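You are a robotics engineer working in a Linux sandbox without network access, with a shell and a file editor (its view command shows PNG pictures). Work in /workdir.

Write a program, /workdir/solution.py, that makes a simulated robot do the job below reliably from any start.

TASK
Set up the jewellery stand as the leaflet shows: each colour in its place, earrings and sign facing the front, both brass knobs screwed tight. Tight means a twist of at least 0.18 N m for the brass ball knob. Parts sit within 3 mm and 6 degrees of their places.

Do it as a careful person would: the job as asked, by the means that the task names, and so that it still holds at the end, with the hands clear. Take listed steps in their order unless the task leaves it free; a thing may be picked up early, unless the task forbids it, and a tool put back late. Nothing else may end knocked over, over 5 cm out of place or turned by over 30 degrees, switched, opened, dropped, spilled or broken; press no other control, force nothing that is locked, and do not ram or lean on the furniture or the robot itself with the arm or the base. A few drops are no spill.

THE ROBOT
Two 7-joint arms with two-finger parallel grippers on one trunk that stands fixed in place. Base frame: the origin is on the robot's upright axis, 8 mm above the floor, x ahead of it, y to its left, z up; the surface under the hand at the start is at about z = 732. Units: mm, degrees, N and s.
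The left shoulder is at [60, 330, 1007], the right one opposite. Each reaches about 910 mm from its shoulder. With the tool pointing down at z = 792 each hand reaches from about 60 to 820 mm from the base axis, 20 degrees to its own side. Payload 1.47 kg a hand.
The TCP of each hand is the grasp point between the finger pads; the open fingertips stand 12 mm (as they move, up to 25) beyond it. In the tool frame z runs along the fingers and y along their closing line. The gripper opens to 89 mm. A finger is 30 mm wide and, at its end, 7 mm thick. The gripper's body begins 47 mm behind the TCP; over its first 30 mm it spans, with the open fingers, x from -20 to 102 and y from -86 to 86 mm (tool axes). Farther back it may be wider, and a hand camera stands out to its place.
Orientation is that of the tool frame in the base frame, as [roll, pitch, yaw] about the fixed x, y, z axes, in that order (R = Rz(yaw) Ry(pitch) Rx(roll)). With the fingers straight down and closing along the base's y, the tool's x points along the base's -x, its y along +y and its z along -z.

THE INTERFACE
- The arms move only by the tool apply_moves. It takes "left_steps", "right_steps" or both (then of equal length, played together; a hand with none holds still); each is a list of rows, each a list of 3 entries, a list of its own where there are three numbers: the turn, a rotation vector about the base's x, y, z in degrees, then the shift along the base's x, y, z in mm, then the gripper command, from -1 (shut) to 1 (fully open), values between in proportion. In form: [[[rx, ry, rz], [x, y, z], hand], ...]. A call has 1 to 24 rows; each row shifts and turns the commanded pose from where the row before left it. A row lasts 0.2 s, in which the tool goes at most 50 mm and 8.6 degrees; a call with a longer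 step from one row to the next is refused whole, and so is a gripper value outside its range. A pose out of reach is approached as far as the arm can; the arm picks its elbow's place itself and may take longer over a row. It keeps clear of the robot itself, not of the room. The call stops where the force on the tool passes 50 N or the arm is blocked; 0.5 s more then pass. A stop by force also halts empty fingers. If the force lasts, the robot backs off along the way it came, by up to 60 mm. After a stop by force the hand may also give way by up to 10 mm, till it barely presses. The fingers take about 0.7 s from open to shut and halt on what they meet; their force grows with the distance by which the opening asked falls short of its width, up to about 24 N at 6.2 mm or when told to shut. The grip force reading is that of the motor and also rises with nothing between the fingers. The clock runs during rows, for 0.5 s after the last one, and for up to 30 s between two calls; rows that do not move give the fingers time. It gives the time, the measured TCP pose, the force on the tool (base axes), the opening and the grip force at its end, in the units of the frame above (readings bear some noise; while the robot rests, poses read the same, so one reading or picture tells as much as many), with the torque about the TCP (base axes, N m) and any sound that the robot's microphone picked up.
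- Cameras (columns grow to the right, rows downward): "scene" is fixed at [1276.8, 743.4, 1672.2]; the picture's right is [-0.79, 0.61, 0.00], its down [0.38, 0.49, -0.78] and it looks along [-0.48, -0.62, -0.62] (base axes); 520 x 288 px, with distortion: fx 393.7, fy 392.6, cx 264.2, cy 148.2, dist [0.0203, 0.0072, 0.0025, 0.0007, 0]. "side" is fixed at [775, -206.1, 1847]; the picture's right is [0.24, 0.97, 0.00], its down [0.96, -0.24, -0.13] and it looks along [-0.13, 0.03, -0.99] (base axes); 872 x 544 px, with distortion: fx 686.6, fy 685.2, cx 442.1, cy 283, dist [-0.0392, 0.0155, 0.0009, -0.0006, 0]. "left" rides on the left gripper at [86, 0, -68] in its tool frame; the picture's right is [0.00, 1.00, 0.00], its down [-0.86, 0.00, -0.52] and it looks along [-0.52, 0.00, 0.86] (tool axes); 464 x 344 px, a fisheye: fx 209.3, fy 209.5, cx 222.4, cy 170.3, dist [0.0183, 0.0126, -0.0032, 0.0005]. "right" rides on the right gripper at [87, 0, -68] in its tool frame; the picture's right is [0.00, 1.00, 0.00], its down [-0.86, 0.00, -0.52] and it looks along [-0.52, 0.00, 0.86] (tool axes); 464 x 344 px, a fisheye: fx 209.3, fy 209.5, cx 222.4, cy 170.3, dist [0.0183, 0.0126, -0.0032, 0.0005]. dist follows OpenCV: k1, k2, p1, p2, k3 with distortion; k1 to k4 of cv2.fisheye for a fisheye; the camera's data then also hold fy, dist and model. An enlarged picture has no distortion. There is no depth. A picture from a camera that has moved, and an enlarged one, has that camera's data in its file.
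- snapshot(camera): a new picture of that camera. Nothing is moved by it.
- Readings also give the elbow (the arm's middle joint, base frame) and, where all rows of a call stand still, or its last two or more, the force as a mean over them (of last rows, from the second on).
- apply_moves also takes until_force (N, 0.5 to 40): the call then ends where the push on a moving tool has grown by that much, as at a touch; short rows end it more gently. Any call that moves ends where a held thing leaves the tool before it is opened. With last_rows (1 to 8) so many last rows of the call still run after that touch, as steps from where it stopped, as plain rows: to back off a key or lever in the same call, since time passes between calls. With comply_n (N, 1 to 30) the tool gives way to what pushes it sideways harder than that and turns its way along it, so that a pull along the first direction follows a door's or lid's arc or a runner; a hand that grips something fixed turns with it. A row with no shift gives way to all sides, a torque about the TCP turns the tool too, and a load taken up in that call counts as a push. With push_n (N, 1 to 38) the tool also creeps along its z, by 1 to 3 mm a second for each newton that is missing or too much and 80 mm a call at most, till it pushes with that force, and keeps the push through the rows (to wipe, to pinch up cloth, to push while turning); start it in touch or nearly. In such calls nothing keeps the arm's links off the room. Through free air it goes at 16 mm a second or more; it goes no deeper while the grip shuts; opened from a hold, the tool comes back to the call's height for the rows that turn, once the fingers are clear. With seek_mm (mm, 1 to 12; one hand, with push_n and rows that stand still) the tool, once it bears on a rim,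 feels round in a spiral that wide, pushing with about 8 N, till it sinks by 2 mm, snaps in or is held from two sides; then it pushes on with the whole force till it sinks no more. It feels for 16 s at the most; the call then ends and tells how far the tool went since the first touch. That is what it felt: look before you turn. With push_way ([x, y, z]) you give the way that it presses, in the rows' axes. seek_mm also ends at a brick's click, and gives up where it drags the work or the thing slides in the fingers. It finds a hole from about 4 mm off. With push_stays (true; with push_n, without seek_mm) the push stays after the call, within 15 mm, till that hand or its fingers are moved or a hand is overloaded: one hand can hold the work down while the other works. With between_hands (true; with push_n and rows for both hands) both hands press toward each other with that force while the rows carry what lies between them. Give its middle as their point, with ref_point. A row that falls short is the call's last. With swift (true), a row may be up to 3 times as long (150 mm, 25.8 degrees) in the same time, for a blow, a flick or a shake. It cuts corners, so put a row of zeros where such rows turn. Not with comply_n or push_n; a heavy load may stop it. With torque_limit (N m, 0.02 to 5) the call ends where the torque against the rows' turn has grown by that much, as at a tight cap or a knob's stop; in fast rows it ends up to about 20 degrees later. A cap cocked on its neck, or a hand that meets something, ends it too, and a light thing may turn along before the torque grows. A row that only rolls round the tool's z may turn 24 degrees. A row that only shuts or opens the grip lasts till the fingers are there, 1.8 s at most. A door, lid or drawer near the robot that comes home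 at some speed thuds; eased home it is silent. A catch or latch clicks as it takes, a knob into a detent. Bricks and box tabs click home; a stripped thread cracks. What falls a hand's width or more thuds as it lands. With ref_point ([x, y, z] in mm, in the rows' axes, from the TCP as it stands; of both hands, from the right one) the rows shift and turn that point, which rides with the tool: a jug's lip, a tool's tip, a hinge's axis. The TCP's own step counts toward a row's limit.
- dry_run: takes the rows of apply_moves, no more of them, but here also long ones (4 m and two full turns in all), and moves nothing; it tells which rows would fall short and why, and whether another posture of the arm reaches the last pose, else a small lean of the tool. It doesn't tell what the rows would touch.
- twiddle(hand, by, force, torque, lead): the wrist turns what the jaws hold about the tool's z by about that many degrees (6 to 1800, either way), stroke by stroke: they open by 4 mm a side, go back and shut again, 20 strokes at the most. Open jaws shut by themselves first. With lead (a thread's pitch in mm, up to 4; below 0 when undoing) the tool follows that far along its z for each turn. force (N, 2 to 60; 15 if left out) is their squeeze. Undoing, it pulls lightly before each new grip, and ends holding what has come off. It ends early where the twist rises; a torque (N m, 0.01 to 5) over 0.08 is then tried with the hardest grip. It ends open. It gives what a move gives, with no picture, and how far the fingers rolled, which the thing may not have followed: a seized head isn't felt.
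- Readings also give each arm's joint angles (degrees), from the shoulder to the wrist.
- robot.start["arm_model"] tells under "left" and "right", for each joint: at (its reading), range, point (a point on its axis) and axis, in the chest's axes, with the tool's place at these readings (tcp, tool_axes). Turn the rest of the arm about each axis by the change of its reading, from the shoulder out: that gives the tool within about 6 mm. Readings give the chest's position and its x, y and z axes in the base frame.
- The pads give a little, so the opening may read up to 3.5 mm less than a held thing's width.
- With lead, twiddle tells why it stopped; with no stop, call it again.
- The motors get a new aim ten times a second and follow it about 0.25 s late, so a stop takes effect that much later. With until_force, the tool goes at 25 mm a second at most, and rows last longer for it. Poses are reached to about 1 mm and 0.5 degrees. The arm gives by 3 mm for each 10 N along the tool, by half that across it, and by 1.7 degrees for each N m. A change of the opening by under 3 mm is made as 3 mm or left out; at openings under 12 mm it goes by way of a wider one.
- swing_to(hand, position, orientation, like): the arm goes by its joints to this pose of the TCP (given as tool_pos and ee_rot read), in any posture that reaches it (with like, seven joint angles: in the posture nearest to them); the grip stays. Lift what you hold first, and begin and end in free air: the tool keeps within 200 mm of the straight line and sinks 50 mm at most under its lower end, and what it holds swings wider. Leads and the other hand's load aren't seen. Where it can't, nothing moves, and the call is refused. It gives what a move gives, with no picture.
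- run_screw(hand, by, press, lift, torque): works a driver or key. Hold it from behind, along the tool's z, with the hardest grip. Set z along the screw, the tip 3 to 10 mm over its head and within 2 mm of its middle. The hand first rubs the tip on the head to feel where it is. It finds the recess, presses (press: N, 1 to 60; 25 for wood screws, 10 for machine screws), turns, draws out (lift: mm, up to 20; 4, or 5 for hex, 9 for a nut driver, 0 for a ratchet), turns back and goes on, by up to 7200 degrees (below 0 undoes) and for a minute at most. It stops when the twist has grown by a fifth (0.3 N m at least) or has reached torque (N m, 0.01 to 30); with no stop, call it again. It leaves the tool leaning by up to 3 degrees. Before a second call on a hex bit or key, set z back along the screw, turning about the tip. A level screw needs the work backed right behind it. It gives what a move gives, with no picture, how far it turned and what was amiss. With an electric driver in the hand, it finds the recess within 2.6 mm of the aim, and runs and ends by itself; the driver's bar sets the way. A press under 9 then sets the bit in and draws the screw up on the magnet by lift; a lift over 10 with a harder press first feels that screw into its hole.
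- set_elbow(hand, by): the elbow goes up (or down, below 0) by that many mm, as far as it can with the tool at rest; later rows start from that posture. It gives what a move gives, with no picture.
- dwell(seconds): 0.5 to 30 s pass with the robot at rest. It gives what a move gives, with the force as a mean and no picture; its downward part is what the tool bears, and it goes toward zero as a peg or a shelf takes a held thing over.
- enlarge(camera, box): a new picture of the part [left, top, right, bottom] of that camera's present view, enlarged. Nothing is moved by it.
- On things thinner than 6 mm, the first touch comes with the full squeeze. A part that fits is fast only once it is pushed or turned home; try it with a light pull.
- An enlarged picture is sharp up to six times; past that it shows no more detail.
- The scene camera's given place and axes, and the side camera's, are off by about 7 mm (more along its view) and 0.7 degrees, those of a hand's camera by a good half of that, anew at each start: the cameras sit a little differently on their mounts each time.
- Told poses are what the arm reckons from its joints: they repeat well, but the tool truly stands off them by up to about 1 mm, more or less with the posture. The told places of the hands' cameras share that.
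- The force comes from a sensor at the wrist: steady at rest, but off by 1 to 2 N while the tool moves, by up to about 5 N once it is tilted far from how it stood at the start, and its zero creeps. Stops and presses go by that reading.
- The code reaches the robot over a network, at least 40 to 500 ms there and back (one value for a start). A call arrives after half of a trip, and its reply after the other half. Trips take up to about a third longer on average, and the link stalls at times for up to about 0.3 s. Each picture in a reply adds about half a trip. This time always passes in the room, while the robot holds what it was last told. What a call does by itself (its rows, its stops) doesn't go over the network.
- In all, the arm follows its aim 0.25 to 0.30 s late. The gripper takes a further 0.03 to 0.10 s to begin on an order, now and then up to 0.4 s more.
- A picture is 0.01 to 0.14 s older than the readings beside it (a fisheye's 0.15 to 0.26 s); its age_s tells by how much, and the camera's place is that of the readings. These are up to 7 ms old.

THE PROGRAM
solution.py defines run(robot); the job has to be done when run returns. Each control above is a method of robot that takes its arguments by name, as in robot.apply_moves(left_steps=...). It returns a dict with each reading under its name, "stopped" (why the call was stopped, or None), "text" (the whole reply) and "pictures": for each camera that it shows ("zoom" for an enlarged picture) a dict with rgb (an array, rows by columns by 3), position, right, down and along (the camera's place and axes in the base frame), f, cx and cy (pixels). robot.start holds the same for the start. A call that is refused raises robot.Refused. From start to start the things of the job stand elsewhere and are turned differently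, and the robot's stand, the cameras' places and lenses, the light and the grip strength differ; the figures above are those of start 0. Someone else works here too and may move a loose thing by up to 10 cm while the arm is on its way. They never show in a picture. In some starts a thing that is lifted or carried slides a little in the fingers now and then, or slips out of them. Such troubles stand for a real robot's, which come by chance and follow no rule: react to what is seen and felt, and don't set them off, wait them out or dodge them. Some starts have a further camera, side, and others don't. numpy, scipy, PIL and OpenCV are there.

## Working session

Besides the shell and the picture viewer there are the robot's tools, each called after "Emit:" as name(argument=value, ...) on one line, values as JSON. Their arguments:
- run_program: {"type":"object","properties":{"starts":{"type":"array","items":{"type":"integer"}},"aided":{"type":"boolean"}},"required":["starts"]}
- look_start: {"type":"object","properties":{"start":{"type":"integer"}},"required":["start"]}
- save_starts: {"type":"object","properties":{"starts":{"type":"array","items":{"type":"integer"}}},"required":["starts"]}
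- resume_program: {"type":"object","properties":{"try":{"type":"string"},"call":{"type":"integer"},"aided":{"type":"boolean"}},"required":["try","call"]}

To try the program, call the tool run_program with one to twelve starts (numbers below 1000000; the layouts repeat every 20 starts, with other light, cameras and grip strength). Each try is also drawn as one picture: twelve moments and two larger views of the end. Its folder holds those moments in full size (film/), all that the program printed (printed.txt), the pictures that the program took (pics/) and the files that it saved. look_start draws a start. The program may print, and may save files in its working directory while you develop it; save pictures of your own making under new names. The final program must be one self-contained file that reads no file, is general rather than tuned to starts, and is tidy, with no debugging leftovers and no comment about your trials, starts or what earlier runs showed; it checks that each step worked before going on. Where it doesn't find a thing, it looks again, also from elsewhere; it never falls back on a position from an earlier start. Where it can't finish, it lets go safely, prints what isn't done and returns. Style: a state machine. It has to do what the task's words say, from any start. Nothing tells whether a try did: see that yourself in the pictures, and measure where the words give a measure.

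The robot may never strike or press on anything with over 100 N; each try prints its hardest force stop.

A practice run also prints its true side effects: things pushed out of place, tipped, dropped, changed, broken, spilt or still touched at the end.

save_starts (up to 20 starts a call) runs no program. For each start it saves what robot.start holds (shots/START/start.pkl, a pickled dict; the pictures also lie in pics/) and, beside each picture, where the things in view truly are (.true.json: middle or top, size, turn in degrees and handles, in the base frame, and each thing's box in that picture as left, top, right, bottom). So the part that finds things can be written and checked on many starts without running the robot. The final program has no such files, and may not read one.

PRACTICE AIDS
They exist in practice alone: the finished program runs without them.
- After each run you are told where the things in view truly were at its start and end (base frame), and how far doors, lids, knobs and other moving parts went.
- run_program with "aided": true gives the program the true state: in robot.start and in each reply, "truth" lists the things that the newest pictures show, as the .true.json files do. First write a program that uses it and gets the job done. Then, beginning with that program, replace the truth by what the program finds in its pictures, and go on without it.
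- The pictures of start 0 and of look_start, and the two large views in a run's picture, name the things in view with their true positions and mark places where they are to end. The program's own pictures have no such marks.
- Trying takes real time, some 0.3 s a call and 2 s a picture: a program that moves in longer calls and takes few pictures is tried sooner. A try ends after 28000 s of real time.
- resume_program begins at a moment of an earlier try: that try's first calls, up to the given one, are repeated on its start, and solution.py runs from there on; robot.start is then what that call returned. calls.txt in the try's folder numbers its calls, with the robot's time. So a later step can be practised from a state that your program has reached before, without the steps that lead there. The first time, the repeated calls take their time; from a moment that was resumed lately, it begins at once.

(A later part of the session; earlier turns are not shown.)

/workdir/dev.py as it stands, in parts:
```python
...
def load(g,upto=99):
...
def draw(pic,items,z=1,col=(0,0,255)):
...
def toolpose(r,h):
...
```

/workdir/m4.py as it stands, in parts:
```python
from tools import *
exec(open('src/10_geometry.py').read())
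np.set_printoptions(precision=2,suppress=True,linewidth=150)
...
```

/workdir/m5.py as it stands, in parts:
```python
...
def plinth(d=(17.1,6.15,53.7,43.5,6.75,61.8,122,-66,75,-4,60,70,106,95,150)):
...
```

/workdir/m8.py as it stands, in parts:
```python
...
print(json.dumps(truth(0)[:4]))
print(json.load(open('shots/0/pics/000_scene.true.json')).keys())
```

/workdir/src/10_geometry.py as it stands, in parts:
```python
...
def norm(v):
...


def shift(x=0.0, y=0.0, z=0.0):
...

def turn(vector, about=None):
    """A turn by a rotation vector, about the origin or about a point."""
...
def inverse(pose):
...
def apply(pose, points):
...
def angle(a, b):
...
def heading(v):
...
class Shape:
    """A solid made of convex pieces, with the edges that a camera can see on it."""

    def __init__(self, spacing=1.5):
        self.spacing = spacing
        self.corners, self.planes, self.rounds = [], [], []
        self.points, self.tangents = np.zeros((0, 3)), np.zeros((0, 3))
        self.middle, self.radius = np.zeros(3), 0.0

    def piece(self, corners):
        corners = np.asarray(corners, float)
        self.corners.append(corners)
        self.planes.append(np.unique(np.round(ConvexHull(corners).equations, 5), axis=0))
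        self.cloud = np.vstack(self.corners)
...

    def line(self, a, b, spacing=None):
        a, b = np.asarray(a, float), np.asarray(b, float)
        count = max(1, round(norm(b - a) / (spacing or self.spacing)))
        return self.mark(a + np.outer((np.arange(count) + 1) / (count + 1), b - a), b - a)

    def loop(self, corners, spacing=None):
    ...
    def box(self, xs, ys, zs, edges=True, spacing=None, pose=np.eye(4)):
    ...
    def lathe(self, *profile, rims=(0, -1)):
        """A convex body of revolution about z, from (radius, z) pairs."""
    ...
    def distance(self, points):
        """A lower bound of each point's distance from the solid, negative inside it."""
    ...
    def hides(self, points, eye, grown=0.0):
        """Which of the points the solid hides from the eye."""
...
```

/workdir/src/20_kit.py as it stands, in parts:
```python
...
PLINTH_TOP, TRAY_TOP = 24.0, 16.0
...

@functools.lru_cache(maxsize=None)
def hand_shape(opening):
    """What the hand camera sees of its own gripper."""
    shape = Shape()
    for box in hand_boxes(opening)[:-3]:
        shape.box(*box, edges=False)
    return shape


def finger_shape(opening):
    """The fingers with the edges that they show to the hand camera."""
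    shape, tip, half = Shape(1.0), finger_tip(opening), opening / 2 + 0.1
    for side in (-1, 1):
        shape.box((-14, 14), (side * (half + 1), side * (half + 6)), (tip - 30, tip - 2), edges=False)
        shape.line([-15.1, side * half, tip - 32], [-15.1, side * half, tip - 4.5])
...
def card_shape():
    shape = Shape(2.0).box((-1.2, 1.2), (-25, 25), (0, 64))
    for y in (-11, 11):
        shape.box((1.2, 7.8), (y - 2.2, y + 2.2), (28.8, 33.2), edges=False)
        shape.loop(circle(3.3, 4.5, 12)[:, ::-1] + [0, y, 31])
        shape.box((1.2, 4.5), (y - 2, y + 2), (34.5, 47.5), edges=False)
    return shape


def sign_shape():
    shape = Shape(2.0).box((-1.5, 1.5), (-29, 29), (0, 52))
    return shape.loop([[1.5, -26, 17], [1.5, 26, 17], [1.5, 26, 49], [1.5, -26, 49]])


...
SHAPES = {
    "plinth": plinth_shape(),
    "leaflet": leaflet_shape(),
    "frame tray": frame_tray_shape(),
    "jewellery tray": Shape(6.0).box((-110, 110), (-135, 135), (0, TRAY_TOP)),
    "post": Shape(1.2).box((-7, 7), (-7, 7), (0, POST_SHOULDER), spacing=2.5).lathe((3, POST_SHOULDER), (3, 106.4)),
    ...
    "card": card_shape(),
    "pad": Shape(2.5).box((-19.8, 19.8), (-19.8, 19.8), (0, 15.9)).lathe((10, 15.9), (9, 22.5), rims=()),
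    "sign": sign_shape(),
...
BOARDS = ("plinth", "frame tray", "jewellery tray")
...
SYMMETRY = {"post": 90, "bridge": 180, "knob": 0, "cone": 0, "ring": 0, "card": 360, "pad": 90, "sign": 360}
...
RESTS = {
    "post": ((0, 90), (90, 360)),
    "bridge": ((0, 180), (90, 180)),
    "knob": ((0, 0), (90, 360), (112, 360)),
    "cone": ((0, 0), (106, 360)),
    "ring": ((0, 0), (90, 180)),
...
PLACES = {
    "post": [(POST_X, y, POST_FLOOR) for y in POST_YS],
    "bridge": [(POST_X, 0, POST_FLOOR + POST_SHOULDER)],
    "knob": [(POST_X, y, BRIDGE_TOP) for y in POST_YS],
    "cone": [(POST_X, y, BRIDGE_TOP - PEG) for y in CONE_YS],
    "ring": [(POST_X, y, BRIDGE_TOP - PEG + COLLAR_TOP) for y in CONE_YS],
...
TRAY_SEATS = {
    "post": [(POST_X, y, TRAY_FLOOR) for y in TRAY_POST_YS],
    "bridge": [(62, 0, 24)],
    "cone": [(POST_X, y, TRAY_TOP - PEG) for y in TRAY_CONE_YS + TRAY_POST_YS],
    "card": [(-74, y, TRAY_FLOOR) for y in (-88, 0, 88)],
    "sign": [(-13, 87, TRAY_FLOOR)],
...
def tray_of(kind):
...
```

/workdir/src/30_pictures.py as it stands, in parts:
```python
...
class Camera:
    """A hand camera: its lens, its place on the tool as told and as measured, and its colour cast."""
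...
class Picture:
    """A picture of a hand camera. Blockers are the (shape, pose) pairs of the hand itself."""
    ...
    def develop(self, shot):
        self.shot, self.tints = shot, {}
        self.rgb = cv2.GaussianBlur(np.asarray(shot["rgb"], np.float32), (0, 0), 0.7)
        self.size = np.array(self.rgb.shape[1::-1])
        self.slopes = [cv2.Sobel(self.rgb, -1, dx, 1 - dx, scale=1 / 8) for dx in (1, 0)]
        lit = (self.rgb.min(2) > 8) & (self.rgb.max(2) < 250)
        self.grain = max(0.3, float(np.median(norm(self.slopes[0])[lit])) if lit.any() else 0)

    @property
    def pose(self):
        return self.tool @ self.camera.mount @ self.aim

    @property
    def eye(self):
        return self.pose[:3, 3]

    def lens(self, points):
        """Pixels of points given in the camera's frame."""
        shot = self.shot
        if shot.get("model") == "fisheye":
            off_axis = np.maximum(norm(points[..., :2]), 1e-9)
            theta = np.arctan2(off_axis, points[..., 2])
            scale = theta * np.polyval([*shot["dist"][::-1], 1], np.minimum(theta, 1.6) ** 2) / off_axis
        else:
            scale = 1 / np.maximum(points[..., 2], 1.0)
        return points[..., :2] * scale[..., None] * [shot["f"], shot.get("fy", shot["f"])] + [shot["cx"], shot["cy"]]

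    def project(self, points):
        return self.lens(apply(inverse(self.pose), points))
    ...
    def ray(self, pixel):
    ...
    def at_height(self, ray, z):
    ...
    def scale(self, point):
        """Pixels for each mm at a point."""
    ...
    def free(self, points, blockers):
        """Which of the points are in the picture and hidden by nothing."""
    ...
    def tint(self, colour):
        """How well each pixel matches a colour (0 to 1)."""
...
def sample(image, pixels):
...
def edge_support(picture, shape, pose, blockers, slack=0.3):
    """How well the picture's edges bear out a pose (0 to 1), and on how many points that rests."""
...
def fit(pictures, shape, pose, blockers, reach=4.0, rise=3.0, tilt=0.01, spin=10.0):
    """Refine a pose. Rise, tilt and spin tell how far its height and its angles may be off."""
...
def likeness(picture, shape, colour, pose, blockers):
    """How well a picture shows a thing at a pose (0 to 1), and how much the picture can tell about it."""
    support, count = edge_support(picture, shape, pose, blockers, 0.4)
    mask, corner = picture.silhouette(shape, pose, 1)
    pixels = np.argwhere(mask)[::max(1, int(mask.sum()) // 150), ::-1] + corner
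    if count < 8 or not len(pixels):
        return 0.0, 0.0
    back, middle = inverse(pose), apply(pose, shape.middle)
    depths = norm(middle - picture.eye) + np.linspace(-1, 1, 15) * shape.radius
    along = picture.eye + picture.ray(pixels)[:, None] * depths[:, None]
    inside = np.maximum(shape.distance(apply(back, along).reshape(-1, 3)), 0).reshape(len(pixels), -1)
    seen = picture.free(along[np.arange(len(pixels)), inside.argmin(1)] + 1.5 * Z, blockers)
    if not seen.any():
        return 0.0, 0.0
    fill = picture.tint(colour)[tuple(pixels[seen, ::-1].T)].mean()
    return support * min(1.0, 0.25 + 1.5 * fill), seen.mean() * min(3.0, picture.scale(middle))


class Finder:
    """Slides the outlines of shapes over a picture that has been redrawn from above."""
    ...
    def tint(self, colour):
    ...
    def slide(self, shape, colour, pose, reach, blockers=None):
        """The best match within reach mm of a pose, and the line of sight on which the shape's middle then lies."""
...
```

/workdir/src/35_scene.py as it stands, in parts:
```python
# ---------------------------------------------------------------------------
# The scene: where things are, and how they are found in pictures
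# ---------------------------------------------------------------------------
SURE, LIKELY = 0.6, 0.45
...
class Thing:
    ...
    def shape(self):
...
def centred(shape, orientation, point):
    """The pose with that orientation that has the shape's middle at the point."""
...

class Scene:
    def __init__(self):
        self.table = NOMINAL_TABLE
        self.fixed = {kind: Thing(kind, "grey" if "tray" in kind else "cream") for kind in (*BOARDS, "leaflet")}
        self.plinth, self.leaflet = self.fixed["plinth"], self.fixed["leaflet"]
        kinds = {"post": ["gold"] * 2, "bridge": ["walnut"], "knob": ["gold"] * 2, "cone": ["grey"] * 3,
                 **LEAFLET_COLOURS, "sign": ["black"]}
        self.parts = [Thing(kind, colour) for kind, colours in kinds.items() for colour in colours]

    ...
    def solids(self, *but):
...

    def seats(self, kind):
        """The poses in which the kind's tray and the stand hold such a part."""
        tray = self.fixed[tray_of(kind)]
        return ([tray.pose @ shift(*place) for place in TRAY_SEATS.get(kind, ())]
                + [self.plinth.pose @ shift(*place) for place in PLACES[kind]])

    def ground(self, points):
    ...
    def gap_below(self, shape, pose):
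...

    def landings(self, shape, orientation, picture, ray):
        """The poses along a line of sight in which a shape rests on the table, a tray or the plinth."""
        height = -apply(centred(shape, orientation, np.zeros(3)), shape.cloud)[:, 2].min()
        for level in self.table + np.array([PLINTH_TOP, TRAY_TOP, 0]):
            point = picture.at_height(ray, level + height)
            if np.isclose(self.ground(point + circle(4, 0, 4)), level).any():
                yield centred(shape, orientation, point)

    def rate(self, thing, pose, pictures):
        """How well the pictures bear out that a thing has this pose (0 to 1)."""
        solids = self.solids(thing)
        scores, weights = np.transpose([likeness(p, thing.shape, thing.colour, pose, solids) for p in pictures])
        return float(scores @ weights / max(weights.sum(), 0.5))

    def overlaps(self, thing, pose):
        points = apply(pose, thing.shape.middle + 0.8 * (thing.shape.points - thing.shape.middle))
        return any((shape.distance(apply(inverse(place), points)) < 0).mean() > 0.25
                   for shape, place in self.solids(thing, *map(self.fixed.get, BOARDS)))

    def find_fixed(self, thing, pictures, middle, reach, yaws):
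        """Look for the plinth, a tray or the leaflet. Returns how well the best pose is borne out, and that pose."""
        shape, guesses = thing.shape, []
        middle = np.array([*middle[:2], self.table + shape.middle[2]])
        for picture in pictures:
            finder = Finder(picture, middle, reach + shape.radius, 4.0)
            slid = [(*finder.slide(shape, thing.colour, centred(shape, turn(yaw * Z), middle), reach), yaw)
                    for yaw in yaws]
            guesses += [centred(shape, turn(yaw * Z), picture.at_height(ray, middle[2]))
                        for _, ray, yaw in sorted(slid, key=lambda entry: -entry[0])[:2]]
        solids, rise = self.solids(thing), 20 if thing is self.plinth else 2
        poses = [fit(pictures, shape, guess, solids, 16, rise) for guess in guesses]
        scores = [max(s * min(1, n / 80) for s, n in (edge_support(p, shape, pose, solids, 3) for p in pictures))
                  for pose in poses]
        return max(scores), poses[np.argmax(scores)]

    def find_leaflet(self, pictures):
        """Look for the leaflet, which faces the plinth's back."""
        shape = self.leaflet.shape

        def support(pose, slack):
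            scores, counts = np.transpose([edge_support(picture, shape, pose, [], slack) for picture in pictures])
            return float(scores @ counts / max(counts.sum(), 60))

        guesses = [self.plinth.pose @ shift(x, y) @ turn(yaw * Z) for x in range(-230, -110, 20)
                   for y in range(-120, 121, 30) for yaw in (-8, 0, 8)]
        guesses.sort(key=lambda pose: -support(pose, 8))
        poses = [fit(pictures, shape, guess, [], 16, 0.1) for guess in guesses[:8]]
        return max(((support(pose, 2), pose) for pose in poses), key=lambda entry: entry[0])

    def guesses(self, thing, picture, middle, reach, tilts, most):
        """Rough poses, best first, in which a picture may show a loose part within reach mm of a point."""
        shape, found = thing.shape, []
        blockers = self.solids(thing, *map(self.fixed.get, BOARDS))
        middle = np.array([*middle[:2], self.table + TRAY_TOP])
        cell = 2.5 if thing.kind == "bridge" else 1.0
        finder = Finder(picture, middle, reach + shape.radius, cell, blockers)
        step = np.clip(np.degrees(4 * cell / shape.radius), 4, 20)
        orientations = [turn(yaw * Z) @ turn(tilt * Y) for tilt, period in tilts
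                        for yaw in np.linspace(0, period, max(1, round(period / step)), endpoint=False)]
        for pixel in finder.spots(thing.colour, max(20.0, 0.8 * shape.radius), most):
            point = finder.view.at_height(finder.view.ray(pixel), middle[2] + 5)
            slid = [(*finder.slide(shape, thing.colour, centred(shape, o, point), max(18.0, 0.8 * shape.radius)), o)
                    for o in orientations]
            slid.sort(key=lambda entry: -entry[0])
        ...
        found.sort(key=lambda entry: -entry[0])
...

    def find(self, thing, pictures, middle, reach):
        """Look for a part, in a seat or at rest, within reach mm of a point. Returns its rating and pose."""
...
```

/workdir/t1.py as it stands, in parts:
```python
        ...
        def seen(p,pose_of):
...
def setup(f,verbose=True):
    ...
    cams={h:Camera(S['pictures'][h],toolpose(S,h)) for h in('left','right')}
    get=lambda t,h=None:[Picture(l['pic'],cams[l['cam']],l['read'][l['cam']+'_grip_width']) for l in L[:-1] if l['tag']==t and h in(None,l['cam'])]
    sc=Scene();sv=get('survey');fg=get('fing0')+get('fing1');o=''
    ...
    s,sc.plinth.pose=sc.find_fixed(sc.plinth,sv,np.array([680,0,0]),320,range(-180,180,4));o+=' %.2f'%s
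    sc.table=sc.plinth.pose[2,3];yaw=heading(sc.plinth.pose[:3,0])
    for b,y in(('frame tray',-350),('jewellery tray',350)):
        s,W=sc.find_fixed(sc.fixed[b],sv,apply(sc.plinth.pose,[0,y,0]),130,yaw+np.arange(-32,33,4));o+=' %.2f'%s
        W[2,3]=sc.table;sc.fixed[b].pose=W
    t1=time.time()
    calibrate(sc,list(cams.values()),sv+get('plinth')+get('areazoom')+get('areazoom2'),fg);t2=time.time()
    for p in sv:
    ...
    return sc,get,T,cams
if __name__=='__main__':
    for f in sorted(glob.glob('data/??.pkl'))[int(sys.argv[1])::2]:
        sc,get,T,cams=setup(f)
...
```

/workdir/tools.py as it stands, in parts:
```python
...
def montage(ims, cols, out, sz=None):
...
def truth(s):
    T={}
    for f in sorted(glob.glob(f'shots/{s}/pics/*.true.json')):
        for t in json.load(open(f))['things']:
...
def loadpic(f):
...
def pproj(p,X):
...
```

```bash
cd /workdir && python3 - <<'EOF'
p='src/35_scene.py';s=open(p).read()
s=s.replace('''        scores = [max(s * min(1, n / 80) for s, n in (edge_support(p, shape, pose, solids, 3) for p in pictures))
                  for pose in poses]
        return max(scores), poses[np.argmax(scores)]
''','''        if thing is self.plinth:
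            poses += [pose @ turn(180 * Z) for pose in poses]

        def support(pose):
            scores, counts = np.transpose([edge_support(p, shape, fit([p], shape, pose, solids, 4, 10, 1), solids)
                                           for p in pictures])
            return float(scores @ counts / max(counts.sum(), 120))

        return max(((support(pose), pose) for pose in poses), key=lambda entry: entry[0])
''')
open(p,'w').write(s)
EOF
cat > t2.py <<'EOF'
from dev import *
load(globals())
def setup(f):
    L=pickle.load(open(f,'rb'));S=L[-1]['start'];T=L[-1]['truth'];C=pickle.load(open(f.replace('.pkl','.cal'),'rb'))
    cams={h:Camera(S['pictures'][h],toolpose(S,h)) for h in('left','right')}
    for h,c in cams.items(): c.mount,c.gains=C['cams'][h]
    get=lambda t,h=None:[Picture(l['pic'],cams[l['cam']],l['read'][l['cam']+'_grip_width']) for l in L[:-1] if l['tag']==t and h in(None,l['cam'])]
    sc=Scene();sc.table=C['table']
    for k,W in C['poses'].items(): sc.fixed[k].pose=W
    return sc,get,T
def err(t,W,T):
    c=[x for x in T if (t.kind in x['name'].replace('earring','').replace('ring cone','cone')) and (t.colour in x['name'] or t.kind not in LEAFLET_COLOURS)]
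    if not c or W is None: return -1,0
    m=apply(W,t.shape.middle);x=min(c,key=lambda x:norm(m-x['centre']))
    return norm(m-x['centre']),angle(W[:3,2],Z)-x['tilt']
if __name__=='__main__':
  for f in sorted(glob.glob('data/??.pkl'))[int(sys.argv[1])::2]:
    sc,get,T=setup(f);o=f[5:7];t0=time.time()
    P={k:get('areazoom',h)+get('areazoom2',h) for k,h in(('frame tray','right'),('jewellery tray','left'))}
    for t in sorted(sc.parts,key=lambda t:-t.shape.radius):
        s,W=sc.find(t,P[tray_of(t.kind)],sc.fixed[tray_of(t.kind)].middle,230);e=err(t,W,T)
        o+=f' {t.kind[:2]}{100*s:.0f}'+(f'({e[0]:.0f},{e[1]:.0f})' if e[0]>2 or abs(e[1])>5 else '')
        if s>.3: t.pose=W
    print(o,'%.0fs'%(time.time()-t0),flush=True)
EOF
export OMP_NUM_THREADS=1 OPENBLAS_NUM_THREADS=1; (timeout 550 python3 t1.py 0 > o0.txt 2>&1 & timeout 550 python3 t1.py 1 > o1.txt 2>&1; wait); cat o0.txt o1.txt | cut -c1-55 | paste - -;  (timeout 450 python3 t2.py 0 > o0.txt 2>&1 & timeout 450 python3 t2.py 1 > o1.txt 2>&1; wait); cat o0.txt o1.txt
```

```text
20  0.86 0.70 0.78 leaf 0.81 [ 0.3 -0.4 -0.9  0.1] [  -	26  0.86 0.75 0.70 leaf 0.82 [-1.  -0.1 -0.8  0.3] [ -2
42  0.93 0.74 0.91 leaf 0.80 [ 0.   0.4 -0.5 -0.5] [  1	44  0.91 0.73 0.82 leaf 0.83 [-1.2 -0.2 -0.9 -0.4] [  1
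47  0.92 0.72 0.84 leaf 0.89 [ 0.1 -0.4 -0.3  0.1] [  3	49  0.95 0.65 0.89 leaf 0.89 [-0.2  1.2 -1.   0.1] [  3
51  0.82 0.44 0.56 leaf 0.16 [  0.1   0.3  -0.4 179.6] 	53  0.65 0.59 0.73 leaf 0.87 [0.  0.6 0.6 0.2] [ -14.8 
56  0.85 0.76 0.71 leaf 0.81 [-0.7 -0.4 -0.4 -0.3] [   	58  0.90 0.72 0.88 leaf 0.82 [-0.8 -1.   0.1 -0.4] [ -1
21  0.91 0.74 0.75 leaf 0.85 [-0.2  0.4 -1.1 -0.4] [  -	35  0.89 0.76 0.81 leaf 0.82 [-0.   0.3 -0.1  0.2] [  2
43  0.92 0.69 0.79 leaf 0.75 [ 0.  -0.1 -0.3 -0.4] [  2	45  0.91 0.77 0.84 leaf 0.87 [-0.1  0.7 -0.6  0.4] [  5
48  0.90 0.56 0.76 leaf 0.86 [-0.3  0.  -0.8 -0.4] [ -1	50  0.89 0.77 0.86 leaf 0.81 [ 0.2 -0.6 -0.5 -0.1] [ -1
52  0.91 0.73 0.76 leaf 0.87 [-0.4  0.3 -0.9  0.5] [  1	54  0.90 0.76 0.67 leaf 0.85 [ 0.1 -0.9  0.1 -0.2] [  4
57  0.95 0.73 0.85 leaf 0.81 [ 0.2  0.6 -0.1 -0.4] [  1	59  0.91 0.65 0.86 leaf 0.87 [-0.6  0.3 -0.7  0.1] [  5
20 br72 po62(2,1) po56(2,1) ca55 ca56 ca66 si54 pa74(2,1) pa68 pa74(2,1) co79 co73 co56 kn79 kn76 ri73 ri68 ri34 67s
26 br70 po60 po48 ca62 ca57 ca68 si67 pa73 pa77 pa73 co62 co60 co58 kn74 kn70 ri73 ri66 ri44(2,40) 43s
42 br79 po68 po66 ca66 ca66 ca77 si81 pa86 pa73(3,179) pa79 co89 co83 co62 kn82 kn80 ri78 ri71 ri60 31s
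44 br73 po58(2,0) po48(2,1) ca74 ca62 ca77 si63 pa79 pa80 pa79(5,179) co77 co76 co55 kn73 kn70 ri77 ri68 ri63(2,1) 32s
47 br83 po65 po56 ca67(2,-0) ca64 ca77 si74 pa84 pa67(4,179) pa74(5,180) co89 co86 co63 kn74 kn70 ri81 ri74 ri72 28s
49 br87 po67(3,0) po55(3,0) ca73 ca71 ca71 si63 pa80(5,179) pa75 pa72 co83 co82 co65 kn80 kn74 ri73 ri72 ri74 30s
51 br2(301,90) po2(527,0) po2(527,0) ca0 ca0 ca0 si0 pa0 pa0 pa0 co20(249,0) co20(249,0) co20(249,0) kn10 kn10 ri0 ri0 ri0 14s
53 br76 po59 po51 ca62 ca59 ca67 si63 pa82 pa75 pa71 co78 co76 co74 kn84 kn77 ri76 ri61 ri40 41s
56 br74 po56 po55 ca67(2,1) ca62 ca74 si62 pa70 pa71 pa72 co80 co70 co49(137,1) kn77 kn13 ri73 ri65 ri68 33s
58 br78 po68 po63 ca59(3,0) ca56 ca69 si63 pa76 pa70 pa69 co84 co79 co77 kn88 kn82 ri74 ri68 ri66 34s
21 br76 po55 po55 ca73 ca71 ca75 si65 pa79 pa77 pa72 co74 co67 co58 kn84 kn76 ri81 ri78 ri55 42s
35 br84 po65 po54 ca64 ca56 ca62 si66 pa77 pa77 pa71 co71 co69 co61 kn76 kn74 ri70 ri65 ri63 40s
43 br80 po64(2,1) po57 ca72 ca69 ca74 si66 pa76 pa75 pa75 co81 co79 co69 kn74 kn73 ri79 ri77 ri73 30s
45 br86 po69(2,0) po51(2,1) ca72 ca65 ca81 si74 pa83 pa70 pa80 co78 co65 co61 kn75 kn68 ri81 ri73 ri74 35s
48 br76 po60 po52 ca75 ca63 ca76(2,1) si84 pa78 pa74(4,179) pa72 co78 co76 co68 kn85 kn79 ri78 ri80 ri38(2,36) 35s
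50 br76 po60 po58 ca65 ca55 ca67 si71 pa74 pa68 pa72 co80 co75 co73 kn83 kn61 ri76 ri72 ri70(2,0) 33s
52 br80 po58 po47 ca77 ca72 ca78 si87 pa72 pa68(3,179) pa83 co79 co77 co60 kn69 kn48 ri80 ri73 ri35 38s
54 br83 po64 po51 ca65 ca65 ca62 si53 pa72 pa73 pa77(4,180) co79 co75 co68 kn76 kn64 ri63(2,0) ri58 ri59(2,0) 48s
57 br80 po64(2,1) po55 ca76 ca64 ca77 si76 pa76 pa73(4,179) pa73 co90 co81 co76 kn73 kn72 ri83 ri81 ri70 32s
59 br86 po67(3,0) po52 ca68 ca61 ca68 si58 pa83 pa74(4,179) pa71(4,179) co79 co67 co64 kn75 kn77 ri69 ri63 ri68(2,1) 45s
```

```bash
cd /workdir && cat > m9.py <<'EOF'
from t2 import *
ims=[]
for s in (51,53):
    sc,get,T=setup(f'data/{s}.pkl')
    for p in get('survey')+get('plinth')[:1]: ims.append(draw(p,sc.solids(),1.3))
montage(ims,3,'v/a.png')
EOF
python3 m9.py
```

```text
(no output)
```

View /workdir/v/a.png

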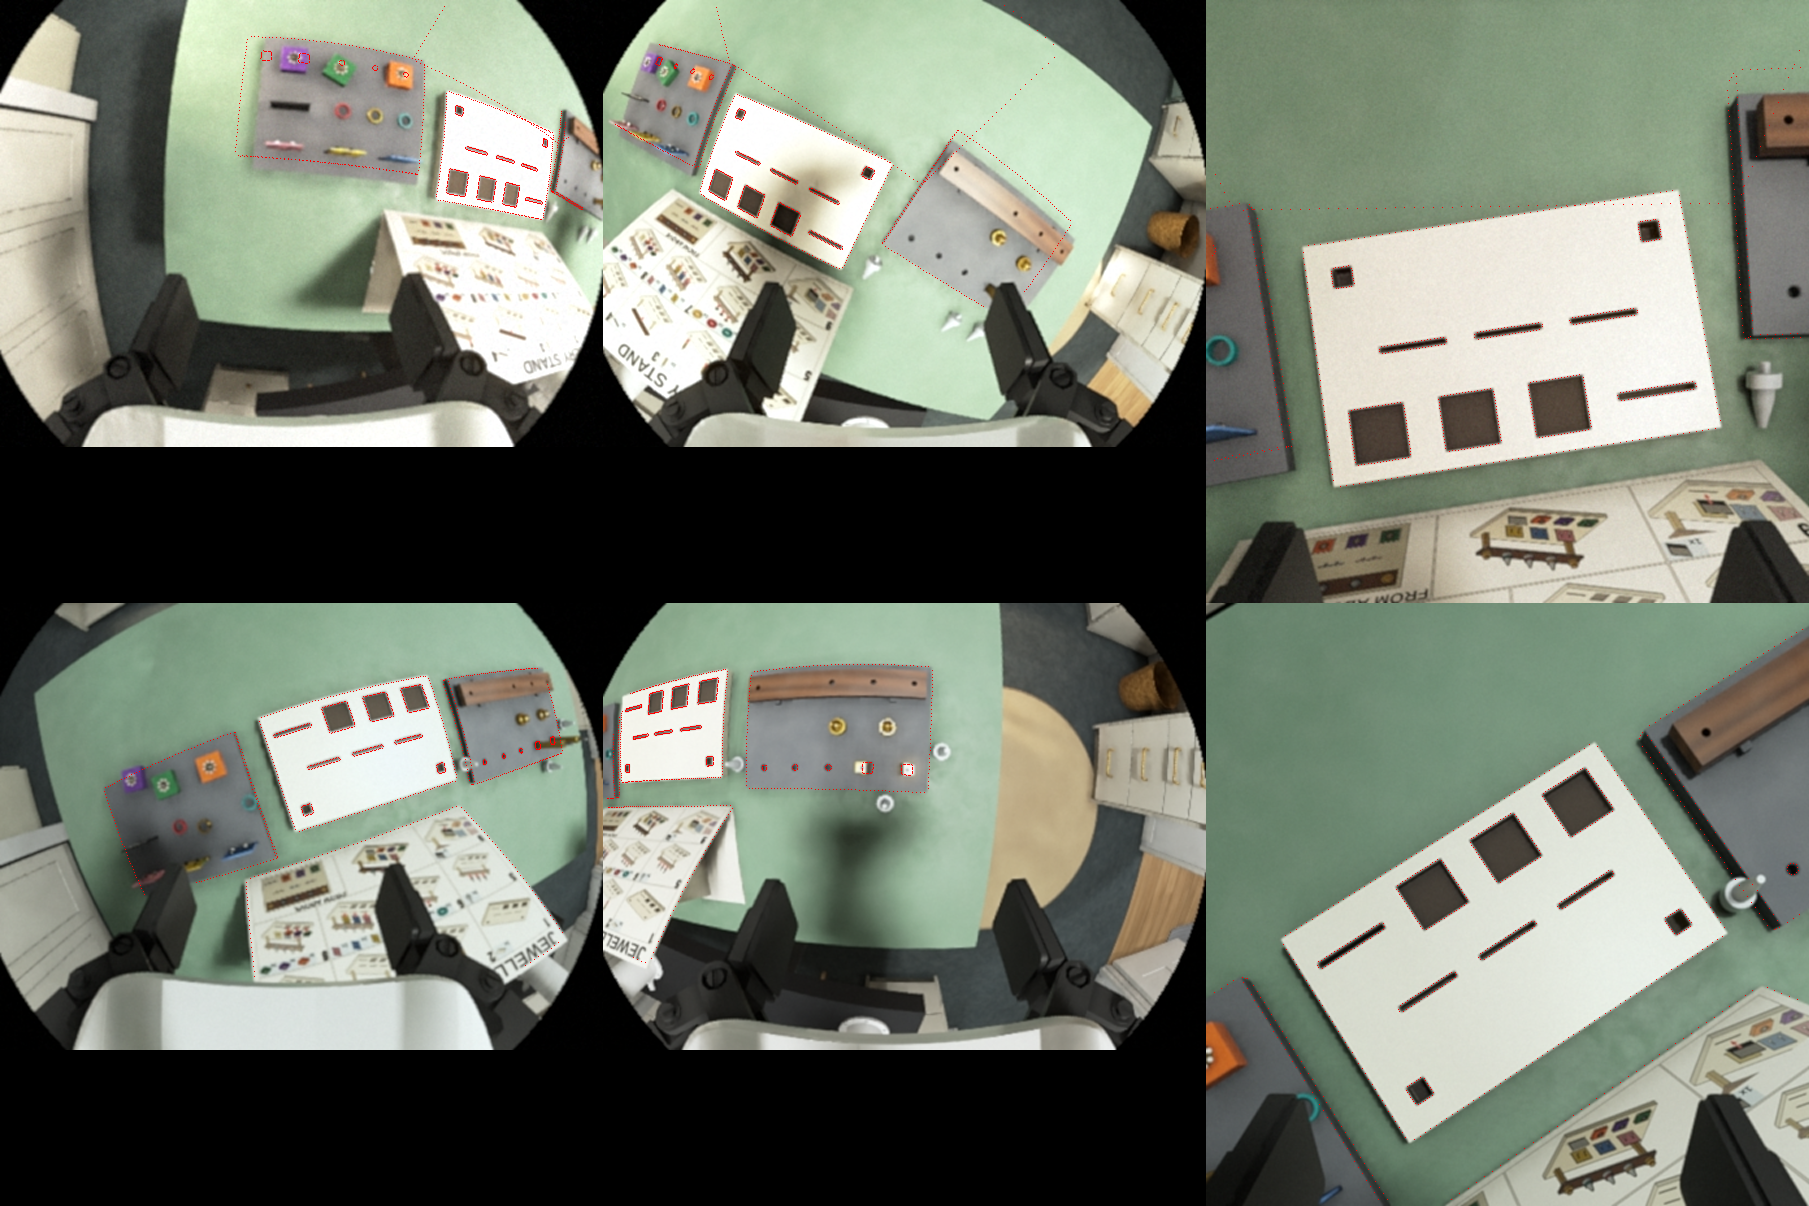

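```bash
cd /workdir && cat > m9.py <<'EOF'
from dev import *
ims=[]
for s in range(20):
    best=None
    for f in sorted(glob.glob(f'shots/{s}/pics/*.true.json')):
        for t in json.load(open(f))['things']:
            if 'plinth' in t['name'] and ('side' in f or 'scene' in f): best=(f,t)
    if best is None: print(s);continue
    p=loadpic(best[0].replace('.true.json','.png'));c=best[1]['centre']
    r,cc=np.mgrid[-150:150,-200:200]
    P=np.dstack([c[0]-r,c[1]-cc,0*r+c[2]+12]).reshape(-1,3)
    im=cv2.remap(p['rgb'][:,:,::-1],pproj(p,P).reshape(300,400,2).astype(np.float32),None,cv2.INTER_CUBIC)
    cv2.putText(im,str(s),(5,25),0,1,(0,0,255),2);ims.append(im)
montage(ims,5,'v/a.png',(240,180))
EOF
python3 m9.py
```

```text
(no output)
```

View /workdir/v/a.png

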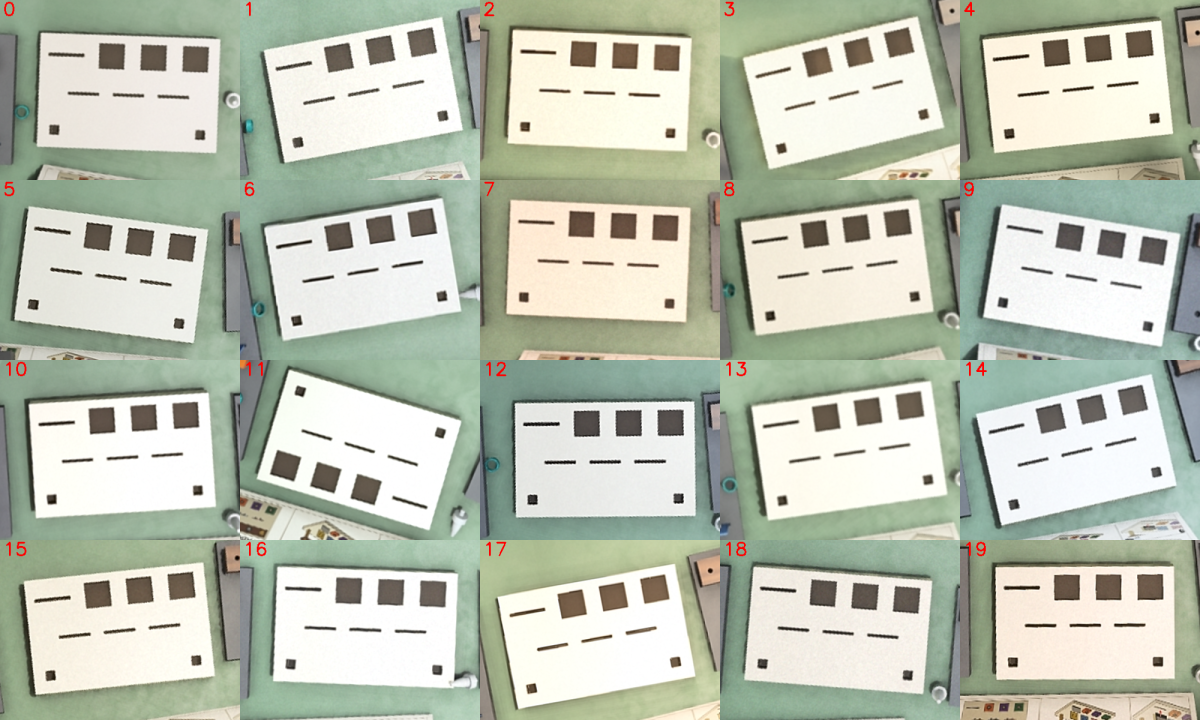

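```bash
cd /workdir
python3 - <<'EOF'
p='src/10_geometry.py';s=open(p).read()
s=s.replace('''    """A solid made of convex pieces, with the edges that a camera can see on it."""
''','''    """A solid made of convex pieces, with the edges that a camera can see on it.

    Its trim is a set of surface points that differ from its main colour and so tell its sides apart.
    """
''')
s=s.replace("        self.points, self.tangents = np.zeros((0, 3)), np.zeros((0, 3))\n","        self.points = self.tangents = self.trim = np.zeros((0, 3))\n")
s=s.replace('''    def line(self, a, b, spacing=None):''','''    def trimmed(self, xs, ys, zs):
        self.trim = np.array(list(itertools.product(xs, ys, zs)), float)
        return self

    def line(self, a, b, spacing=None):''')
open(p,'w').write(s)
p='src/20_kit.py';s=open(p).read()
s=s.replace('''(34.5, 47.5), edges=False)
    return shape
''','''(34.5, 47.5), edges=False)
    return shape.trimmed([4.5], (-12, -10, 10, 12), (28.7, 33.3))


def pad_shape():
    shape = Shape(2.5).box((-19.8, 19.8), (-19.8, 19.8), (0, 15.9)).lathe((10, 15.9), (9, 22), rims=())
    return shape.trimmed((-3, 0, 3), (-3, 0, 3), [22.1])
''')
s=s.replace('''    return shape.loop([[1.5, -26, 17], [1.5, 26, 17], [1.5, 26, 49], [1.5, -26, 49]])''','''    shape.loop([[1.5, -26, 17], [1.5, 26, 17], [1.5, 26, 49], [1.5, -26, 49]])
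    return shape.trimmed([1.5], (-22, 0, 22), (20, 32, 46))''')
s=s.replace('''Shape(2.5).box((-19.8, 19.8), (-19.8, 19.8), (0, 15.9)).lathe((10, 15.9), (9, 22.5), rims=()),''','pad_shape(),')
open(p,'w').write(s)
p='src/30_pictures.py';s=open(p).read()
s=s.replace('''    fill = picture.tint(colour)[tuple(pixels[seen, ::-1].T)].mean()
    return support * min(1.0, 0.25 + 1.5 * fill), seen.mean() * min(3.0, picture.scale(middle))
''','''    score = support * min(1.0, 0.2 + 1.5 * picture.tint(colour)[tuple(pixels[seen, ::-1].T)].mean())
    trim = apply(pose, shape.trim[~shape.hides(shape.trim, apply(back, picture.eye), -0.12)])
    trim = trim[picture.free(trim, blockers)]
    if len(trim):
        score *= 1.12 - 0.24 * sample(picture.tint(colour), picture.project(trim)[None]).mean()
    return score, seen.mean() * min(3.0, picture.scale(middle))
''')
open(p,'w').write(s)

p='src/35_scene.py';s=open(p).read()
i=s.index("    def landings(");j=s.index("    def rate(")
s=s[:i]+'''    def landings(self, shape, orientation, picture, ray):
        """The poses along a line of sight in which a shape touches the table, a tray or the plinth."""
        lowest = self.table - apply(centred(shape, orientation, np.zeros(3)), shape.cloud)[:, 2].min()
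        poses = [centred(shape, orientation, picture.at_height(ray, lowest + level))
                 for level in np.arange(0, PLINTH_TOP + 1, 2)]
        return [pose for pose in poses if abs(self.gap_below(shape, pose)) < 1.5 or pose is poses[0]]

'''+s[j:]
s=s.replace('''    def seats(self, kind):
        """The poses in which the kind's tray and the stand hold such a part."""
        tray = self.fixed[tray_of(kind)]
        return ([tray.pose @ shift(*place) for place in TRAY_SEATS.get(kind, ())]
                + [self.plinth.pose @ shift(*place) for place in PLACES[kind]])
''','''    @property
    def row(self):
        """The plinth's frame, turned round if need be so that its x points away from the robot."""
        return self.plinth.pose @ turn(180 * Z * (self.plinth.pose[0, 0] < 0))

    def places(self, kind):
        """The poses in which the stand holds parts of a kind."""
        return [self.plinth.pose @ shift(*place) for place in PLACES[kind]]

    def tray_seats(self, kind):
        """The poses in which their tray holds parts of a kind."""
        return [self.fixed[tray_of(kind)].pose @ shift(*place) for place in TRAY_SEATS.get(kind, ())]
''')
s=s.replace("guesses = [self.plinth.pose @ shift(x, y)","guesses = [self.row @ shift(x, y)").replace("which faces the plinth's back","which stands between the robot and the plinth")
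s=s.replace('''        return any((shape.distance(apply(inverse(place), points)) < 0).mean() > 0.25
                   for shape, place in self.solids(thing, *map(self.fixed.get, BOARDS)))
''','''        return any((shape.distance(apply(inverse(place), points)) < 0).mean() > 0.3
                   for shape, place in self.solids(thing, *self.boards))
''')
s=s.replace('''        kinds = {"post"''','''        self.boards = [self.fixed[kind] for kind in BOARDS]
        kinds = {"post"''')
i=s.index("    def guesses(")
s=s[:i]+'''    def guesses(self, thing, picture, middle, reach, orientations, spots):
        """Scores and rough poses of a loose part that a picture may show within reach mm of a point."""
        shape, found = thing.shape, []
        middle, near = np.array([*middle[:2], self.table + TRAY_TOP]), max(18.0, 0.8 * shape.radius)
        finder = Finder(picture, middle, reach + shape.radius, max(1.0, shape.radius / 60),
                        self.solids(thing, *self.boards))
        for pixel in finder.spots(thing.colour, near, spots):
            point = picture.at_height(finder.view.ray(pixel), middle[2] + 5)
            slid = [(*finder.slide(shape, thing.colour, centred(shape, o, point), near), o) for o in orientations]
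            slid.sort(key=lambda entry: -entry[0])
            least = 0.8 * slid[0][0]
            for _ in range(3):
                found += slid[:1]
                slid = [entry for entry in slid if entry[0] > least and angle(entry[2][:3, 2], found[-1][2][:3, 2]) > 35]
        found.sort(key=lambda entry: -entry[0])
        return [(score, pose) for score, ray, orientation in found[:8]
                for pose in self.landings(shape, orientation, picture, ray)]

    def best_of(self, thing, poses, pictures):
        rated = [(self.rate(thing, pose, pictures), pose) for pose in poses if not self.overlaps(thing, pose)]
        return max(rated, key=lambda entry: entry[0], default=(0.0, None))

    def find_seated(self, thing, pictures, middle, reach):
        """Look for a part in the seats near a point. Returns the best rating and its pose."""
        seats = [seat @ turn(yaw * Z) for seat in self.tray_seats(thing.kind) + self.places(thing.kind)
                 if norm((seat[:3, 3] - middle)[:2]) < reach and not self.overlaps(thing, seat)
                 for yaw in ((0, 180) if SYMMETRY[thing.kind] == 360 else (0,))]
        return self.best_of(thing, [fit(pictures, thing.shape, seat, self.solids(thing), near, 0.5, 1.0, 3.0)
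                                    for seat in seats for near in (2.5, 6)], pictures)

    def find_loose(self, thing, pictures, middle, reach, leaning=False):
        """Look for a part that rests, or leans on something, near a point. Returns the best rating and its pose."""
        spots = 3 if leaning else 30 if thing.colour in ("grey", "black") else 8
        guesses = [guess for picture in pictures
                   for guess in self.guesses(thing, picture, middle, reach, attitudes(thing.kind, leaning), spots)]
        guesses.sort(key=lambda entry: -entry[0])
        rise, tilt = (3.0, 12.0) if leaning else (0.7, 1.0)
        return self.best_of(thing, [fit(pictures, thing.shape, pose, self.solids(thing), 4 if leaning else 2.5, rise, tilt)
                                    for _, pose in guesses[:12]], pictures)

    def find(self, thing, pictures, middle, reach):
        """Look for a part within reach mm of a point, in the likelier poses first. Returns a rating and the pose."""
        best = self.find_seated(thing, pictures, middle, reach)
        for leaning, enough in ((False, LIKELY), (True, SURE)):
            if best[0] > enough:
                break
            score, pose = self.find_loose(thing, pictures, middle, reach, leaning)
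            if score > best[0] + 0.04 * leaning:
                best = score, pose
        return best
'''
s=s.replace('''class Scene:''','''@functools.lru_cache(maxsize=None)
def attitudes(kind, leaning):
    """The orientations in which to look for a part: those in which it rests, or all that there are."""
    def round_trip(period, step):
        return np.linspace(0, period, max(1, round(period / step)), endpoint=False)

    if leaning:
        return [turn(yaw * Z) @ turn(tilt * Y) @ turn(spin * Z) for tilt in range(10, 180, 20)
                for yaw in round_trip(360, 20 / np.sin(np.radians(tilt))) for spin in round_trip(SYMMETRY[kind], 22)]
    step = np.clip(np.degrees(4 / SHAPES[kind].radius), 4, 20)
    return [turn(yaw * Z) @ turn(tilt * Y) for tilt, period in RESTS[kind] for yaw in round_trip(period, step)]


class Scene:''')
open(p,'w').write(s)
p='t1.py';s=open(p).read()
s=s.replace("yaw=heading(sc.plinth.pose[:3,0])","yaw=heading(sc.row[:3,0])").replace("apply(sc.plinth.pose,[0,y,0])","apply(sc.row,[0,y,0])")
open(p,'w').write(s)
p='t2.py';s=open(p).read()
s=s.replace("key=lambda t:-t.shape.radius","key=lambda t:(t.kind=='cone',-t.shape.radius)")
open(p,'w').write(s)
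EOF
export OMP_NUM_THREADS=1 OPENBLAS_NUM_THREADS=1; timeout 100 python3 t1.py 0 | grep ^51;  (timeout 500 python3 t2.py 0 > o0.txt 2>&1 & timeout 500 python3 t2.py 1 > o1.txt 2>&1; wait); cat o0.txt o1.txt
```

```text
51  0.82 0.75 0.82 leaf 0.88 [  0.1   0.2  -0.4 179.6] [-54.2 351.9 173.2] [ -28.4 -324.5 -178.4] [ 123.8  -26.8 -180. ] [0.9  0.96 0.86 0.87] 2 1 0
20 br72 po62(2,1) po55(2,1) ca58 ca60(7,0) ca70(7,0) si53 pa82(2,1) pa76(2,1) pa79(2,1) kn77 kn74 ri73 ri68 ri37(2,5) co78 co73 co56 32s
26 br70 po60 po45 ca72(7,0) ca61(7,-1) ca74(6,-0) si68 pa81 pa87 pa83 kn71 kn68 ri71 ri67 ri51(3,62) co62 co60 co57 34s
42 br79 po66 po66 ca69 ca69 ca85(7,0) si77 pa97 pa82 pa88 kn82 kn81 ri78 ri71 ri58 co88 co82 co62 30s
44 br73 po56(2,0) po46(2,1) ca78 ca66 ca81 si63 pa89 pa90 pa82 kn71 kn70 ri77 ri69 ri61(2,1) co77 co74 co54 25s
47 br83 po63 po54 ca71(2,-0) ca69(6,0) ca86(6,0) si74 pa94 pa81 pa82 kn74 kn70 ri81 ri74 ri71 co89 co85 co62 21s
49 br87 po65(3,0) po54(3,0) ca77 ca76 ca75 si63 pa89 pa83 pa81 kn78 kn73 ri73 ri72 ri74 co83 co82 co65 22s
51 br79 po57 po51 ca65 ca64 ca73 si62 pa70 pa83 pa91 kn74 kn75 ri68 ri65 ri64 co64 co60 co60 28s
53 br76 po57 po48 ca70(7,0) ca62(7,0) ca70 si62 pa92 pa85 pa81 kn80 kn77 ri75 ri61 ri44(4,167) co77 co76 co74 27s
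56 br74 po55 po53 ca70(2,1) ca67(8,0) ca80(7,0) si61 pa78 pa81 pa81 kn77 kn70 ri72 ri64 ri67 co79 co69 co53(2,-2) 28s
58 br78 po65 po60 ca61(3,0) ca62(7,1) ca76(7,-0) si63 pa85 pa76 pa77 kn85 kn82 ri73 ri67 ri64 co84 co79 co77 22s
21 br76 po54 po53 ca77 ca75 ca80 si65 pa89 pa87 pa81 kn85 kn73 ri81 ri77 ri55 co74 co66 co58 33s
35 br84 po63 po52 ca69(6,-1) ca60 ca64 si66 pa87 pa87 pa81 kn77 kn74 ri69 ri66 ri63 co71 co70 co61 29s
43 br80 po62(2,1) po55 ca76 ca72 ca78 si66 pa85 pa85 pa83 kn71 kn75 ri78 ri77 ri73 co81 co80 co69 25s
45 br86 po69(2,0) po50(2,1) ca75 ca70(7,0) ca91(7,0) si74 pa93 pa79 pa91 kn75 kn69 ri81 ri72 ri74 co77 co66 co61 28s
48 br76 po59 po50 ca86(7,0) ca68(7,-0) ca79(2,1) si84 pa88 pa70(3,179) pa82 kn82 kn79 ri76 ri80 ri66 co77 co76 co68 27s
50 br76 po58 po55 ca68(7,0) ca60(7,0) ca72(6,-1) si75 pa82 pa78 pa81 kn81 kn61 ri75 ri71 ri69(2,0) co80 co75 co73 21s
52 br80 po57 po46 ca86 ca80 ca91(6,-1) si87 pa80 pa69(3,179) pa95 kn69 kn46 ri81 ri73 ri39(2,17) co80 co77 co60 31s
54 br83 po63 po49 ca70 ca68 ca65 si53 pa81 pa70(3,180) pa85 kn76 kn63 ri62 ri58 ri63(3,30) co78 co74 co68 29s
57 br80 po62(2,1) po53 ca84(6,0) ca71(6,-1) ca80 si77 pa85 pa72(3,179) pa82 kn73 kn72 ri82 ri78 ri70 co89 co81 co76 26s
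59 br86 po67(3,0) po50 ca72 ca65 ca71 si58 pa91 pa72(4,179) pa69(4,179) kn76 kn74 ri69 ri64 ri67 co79 co67 co63 26s
```

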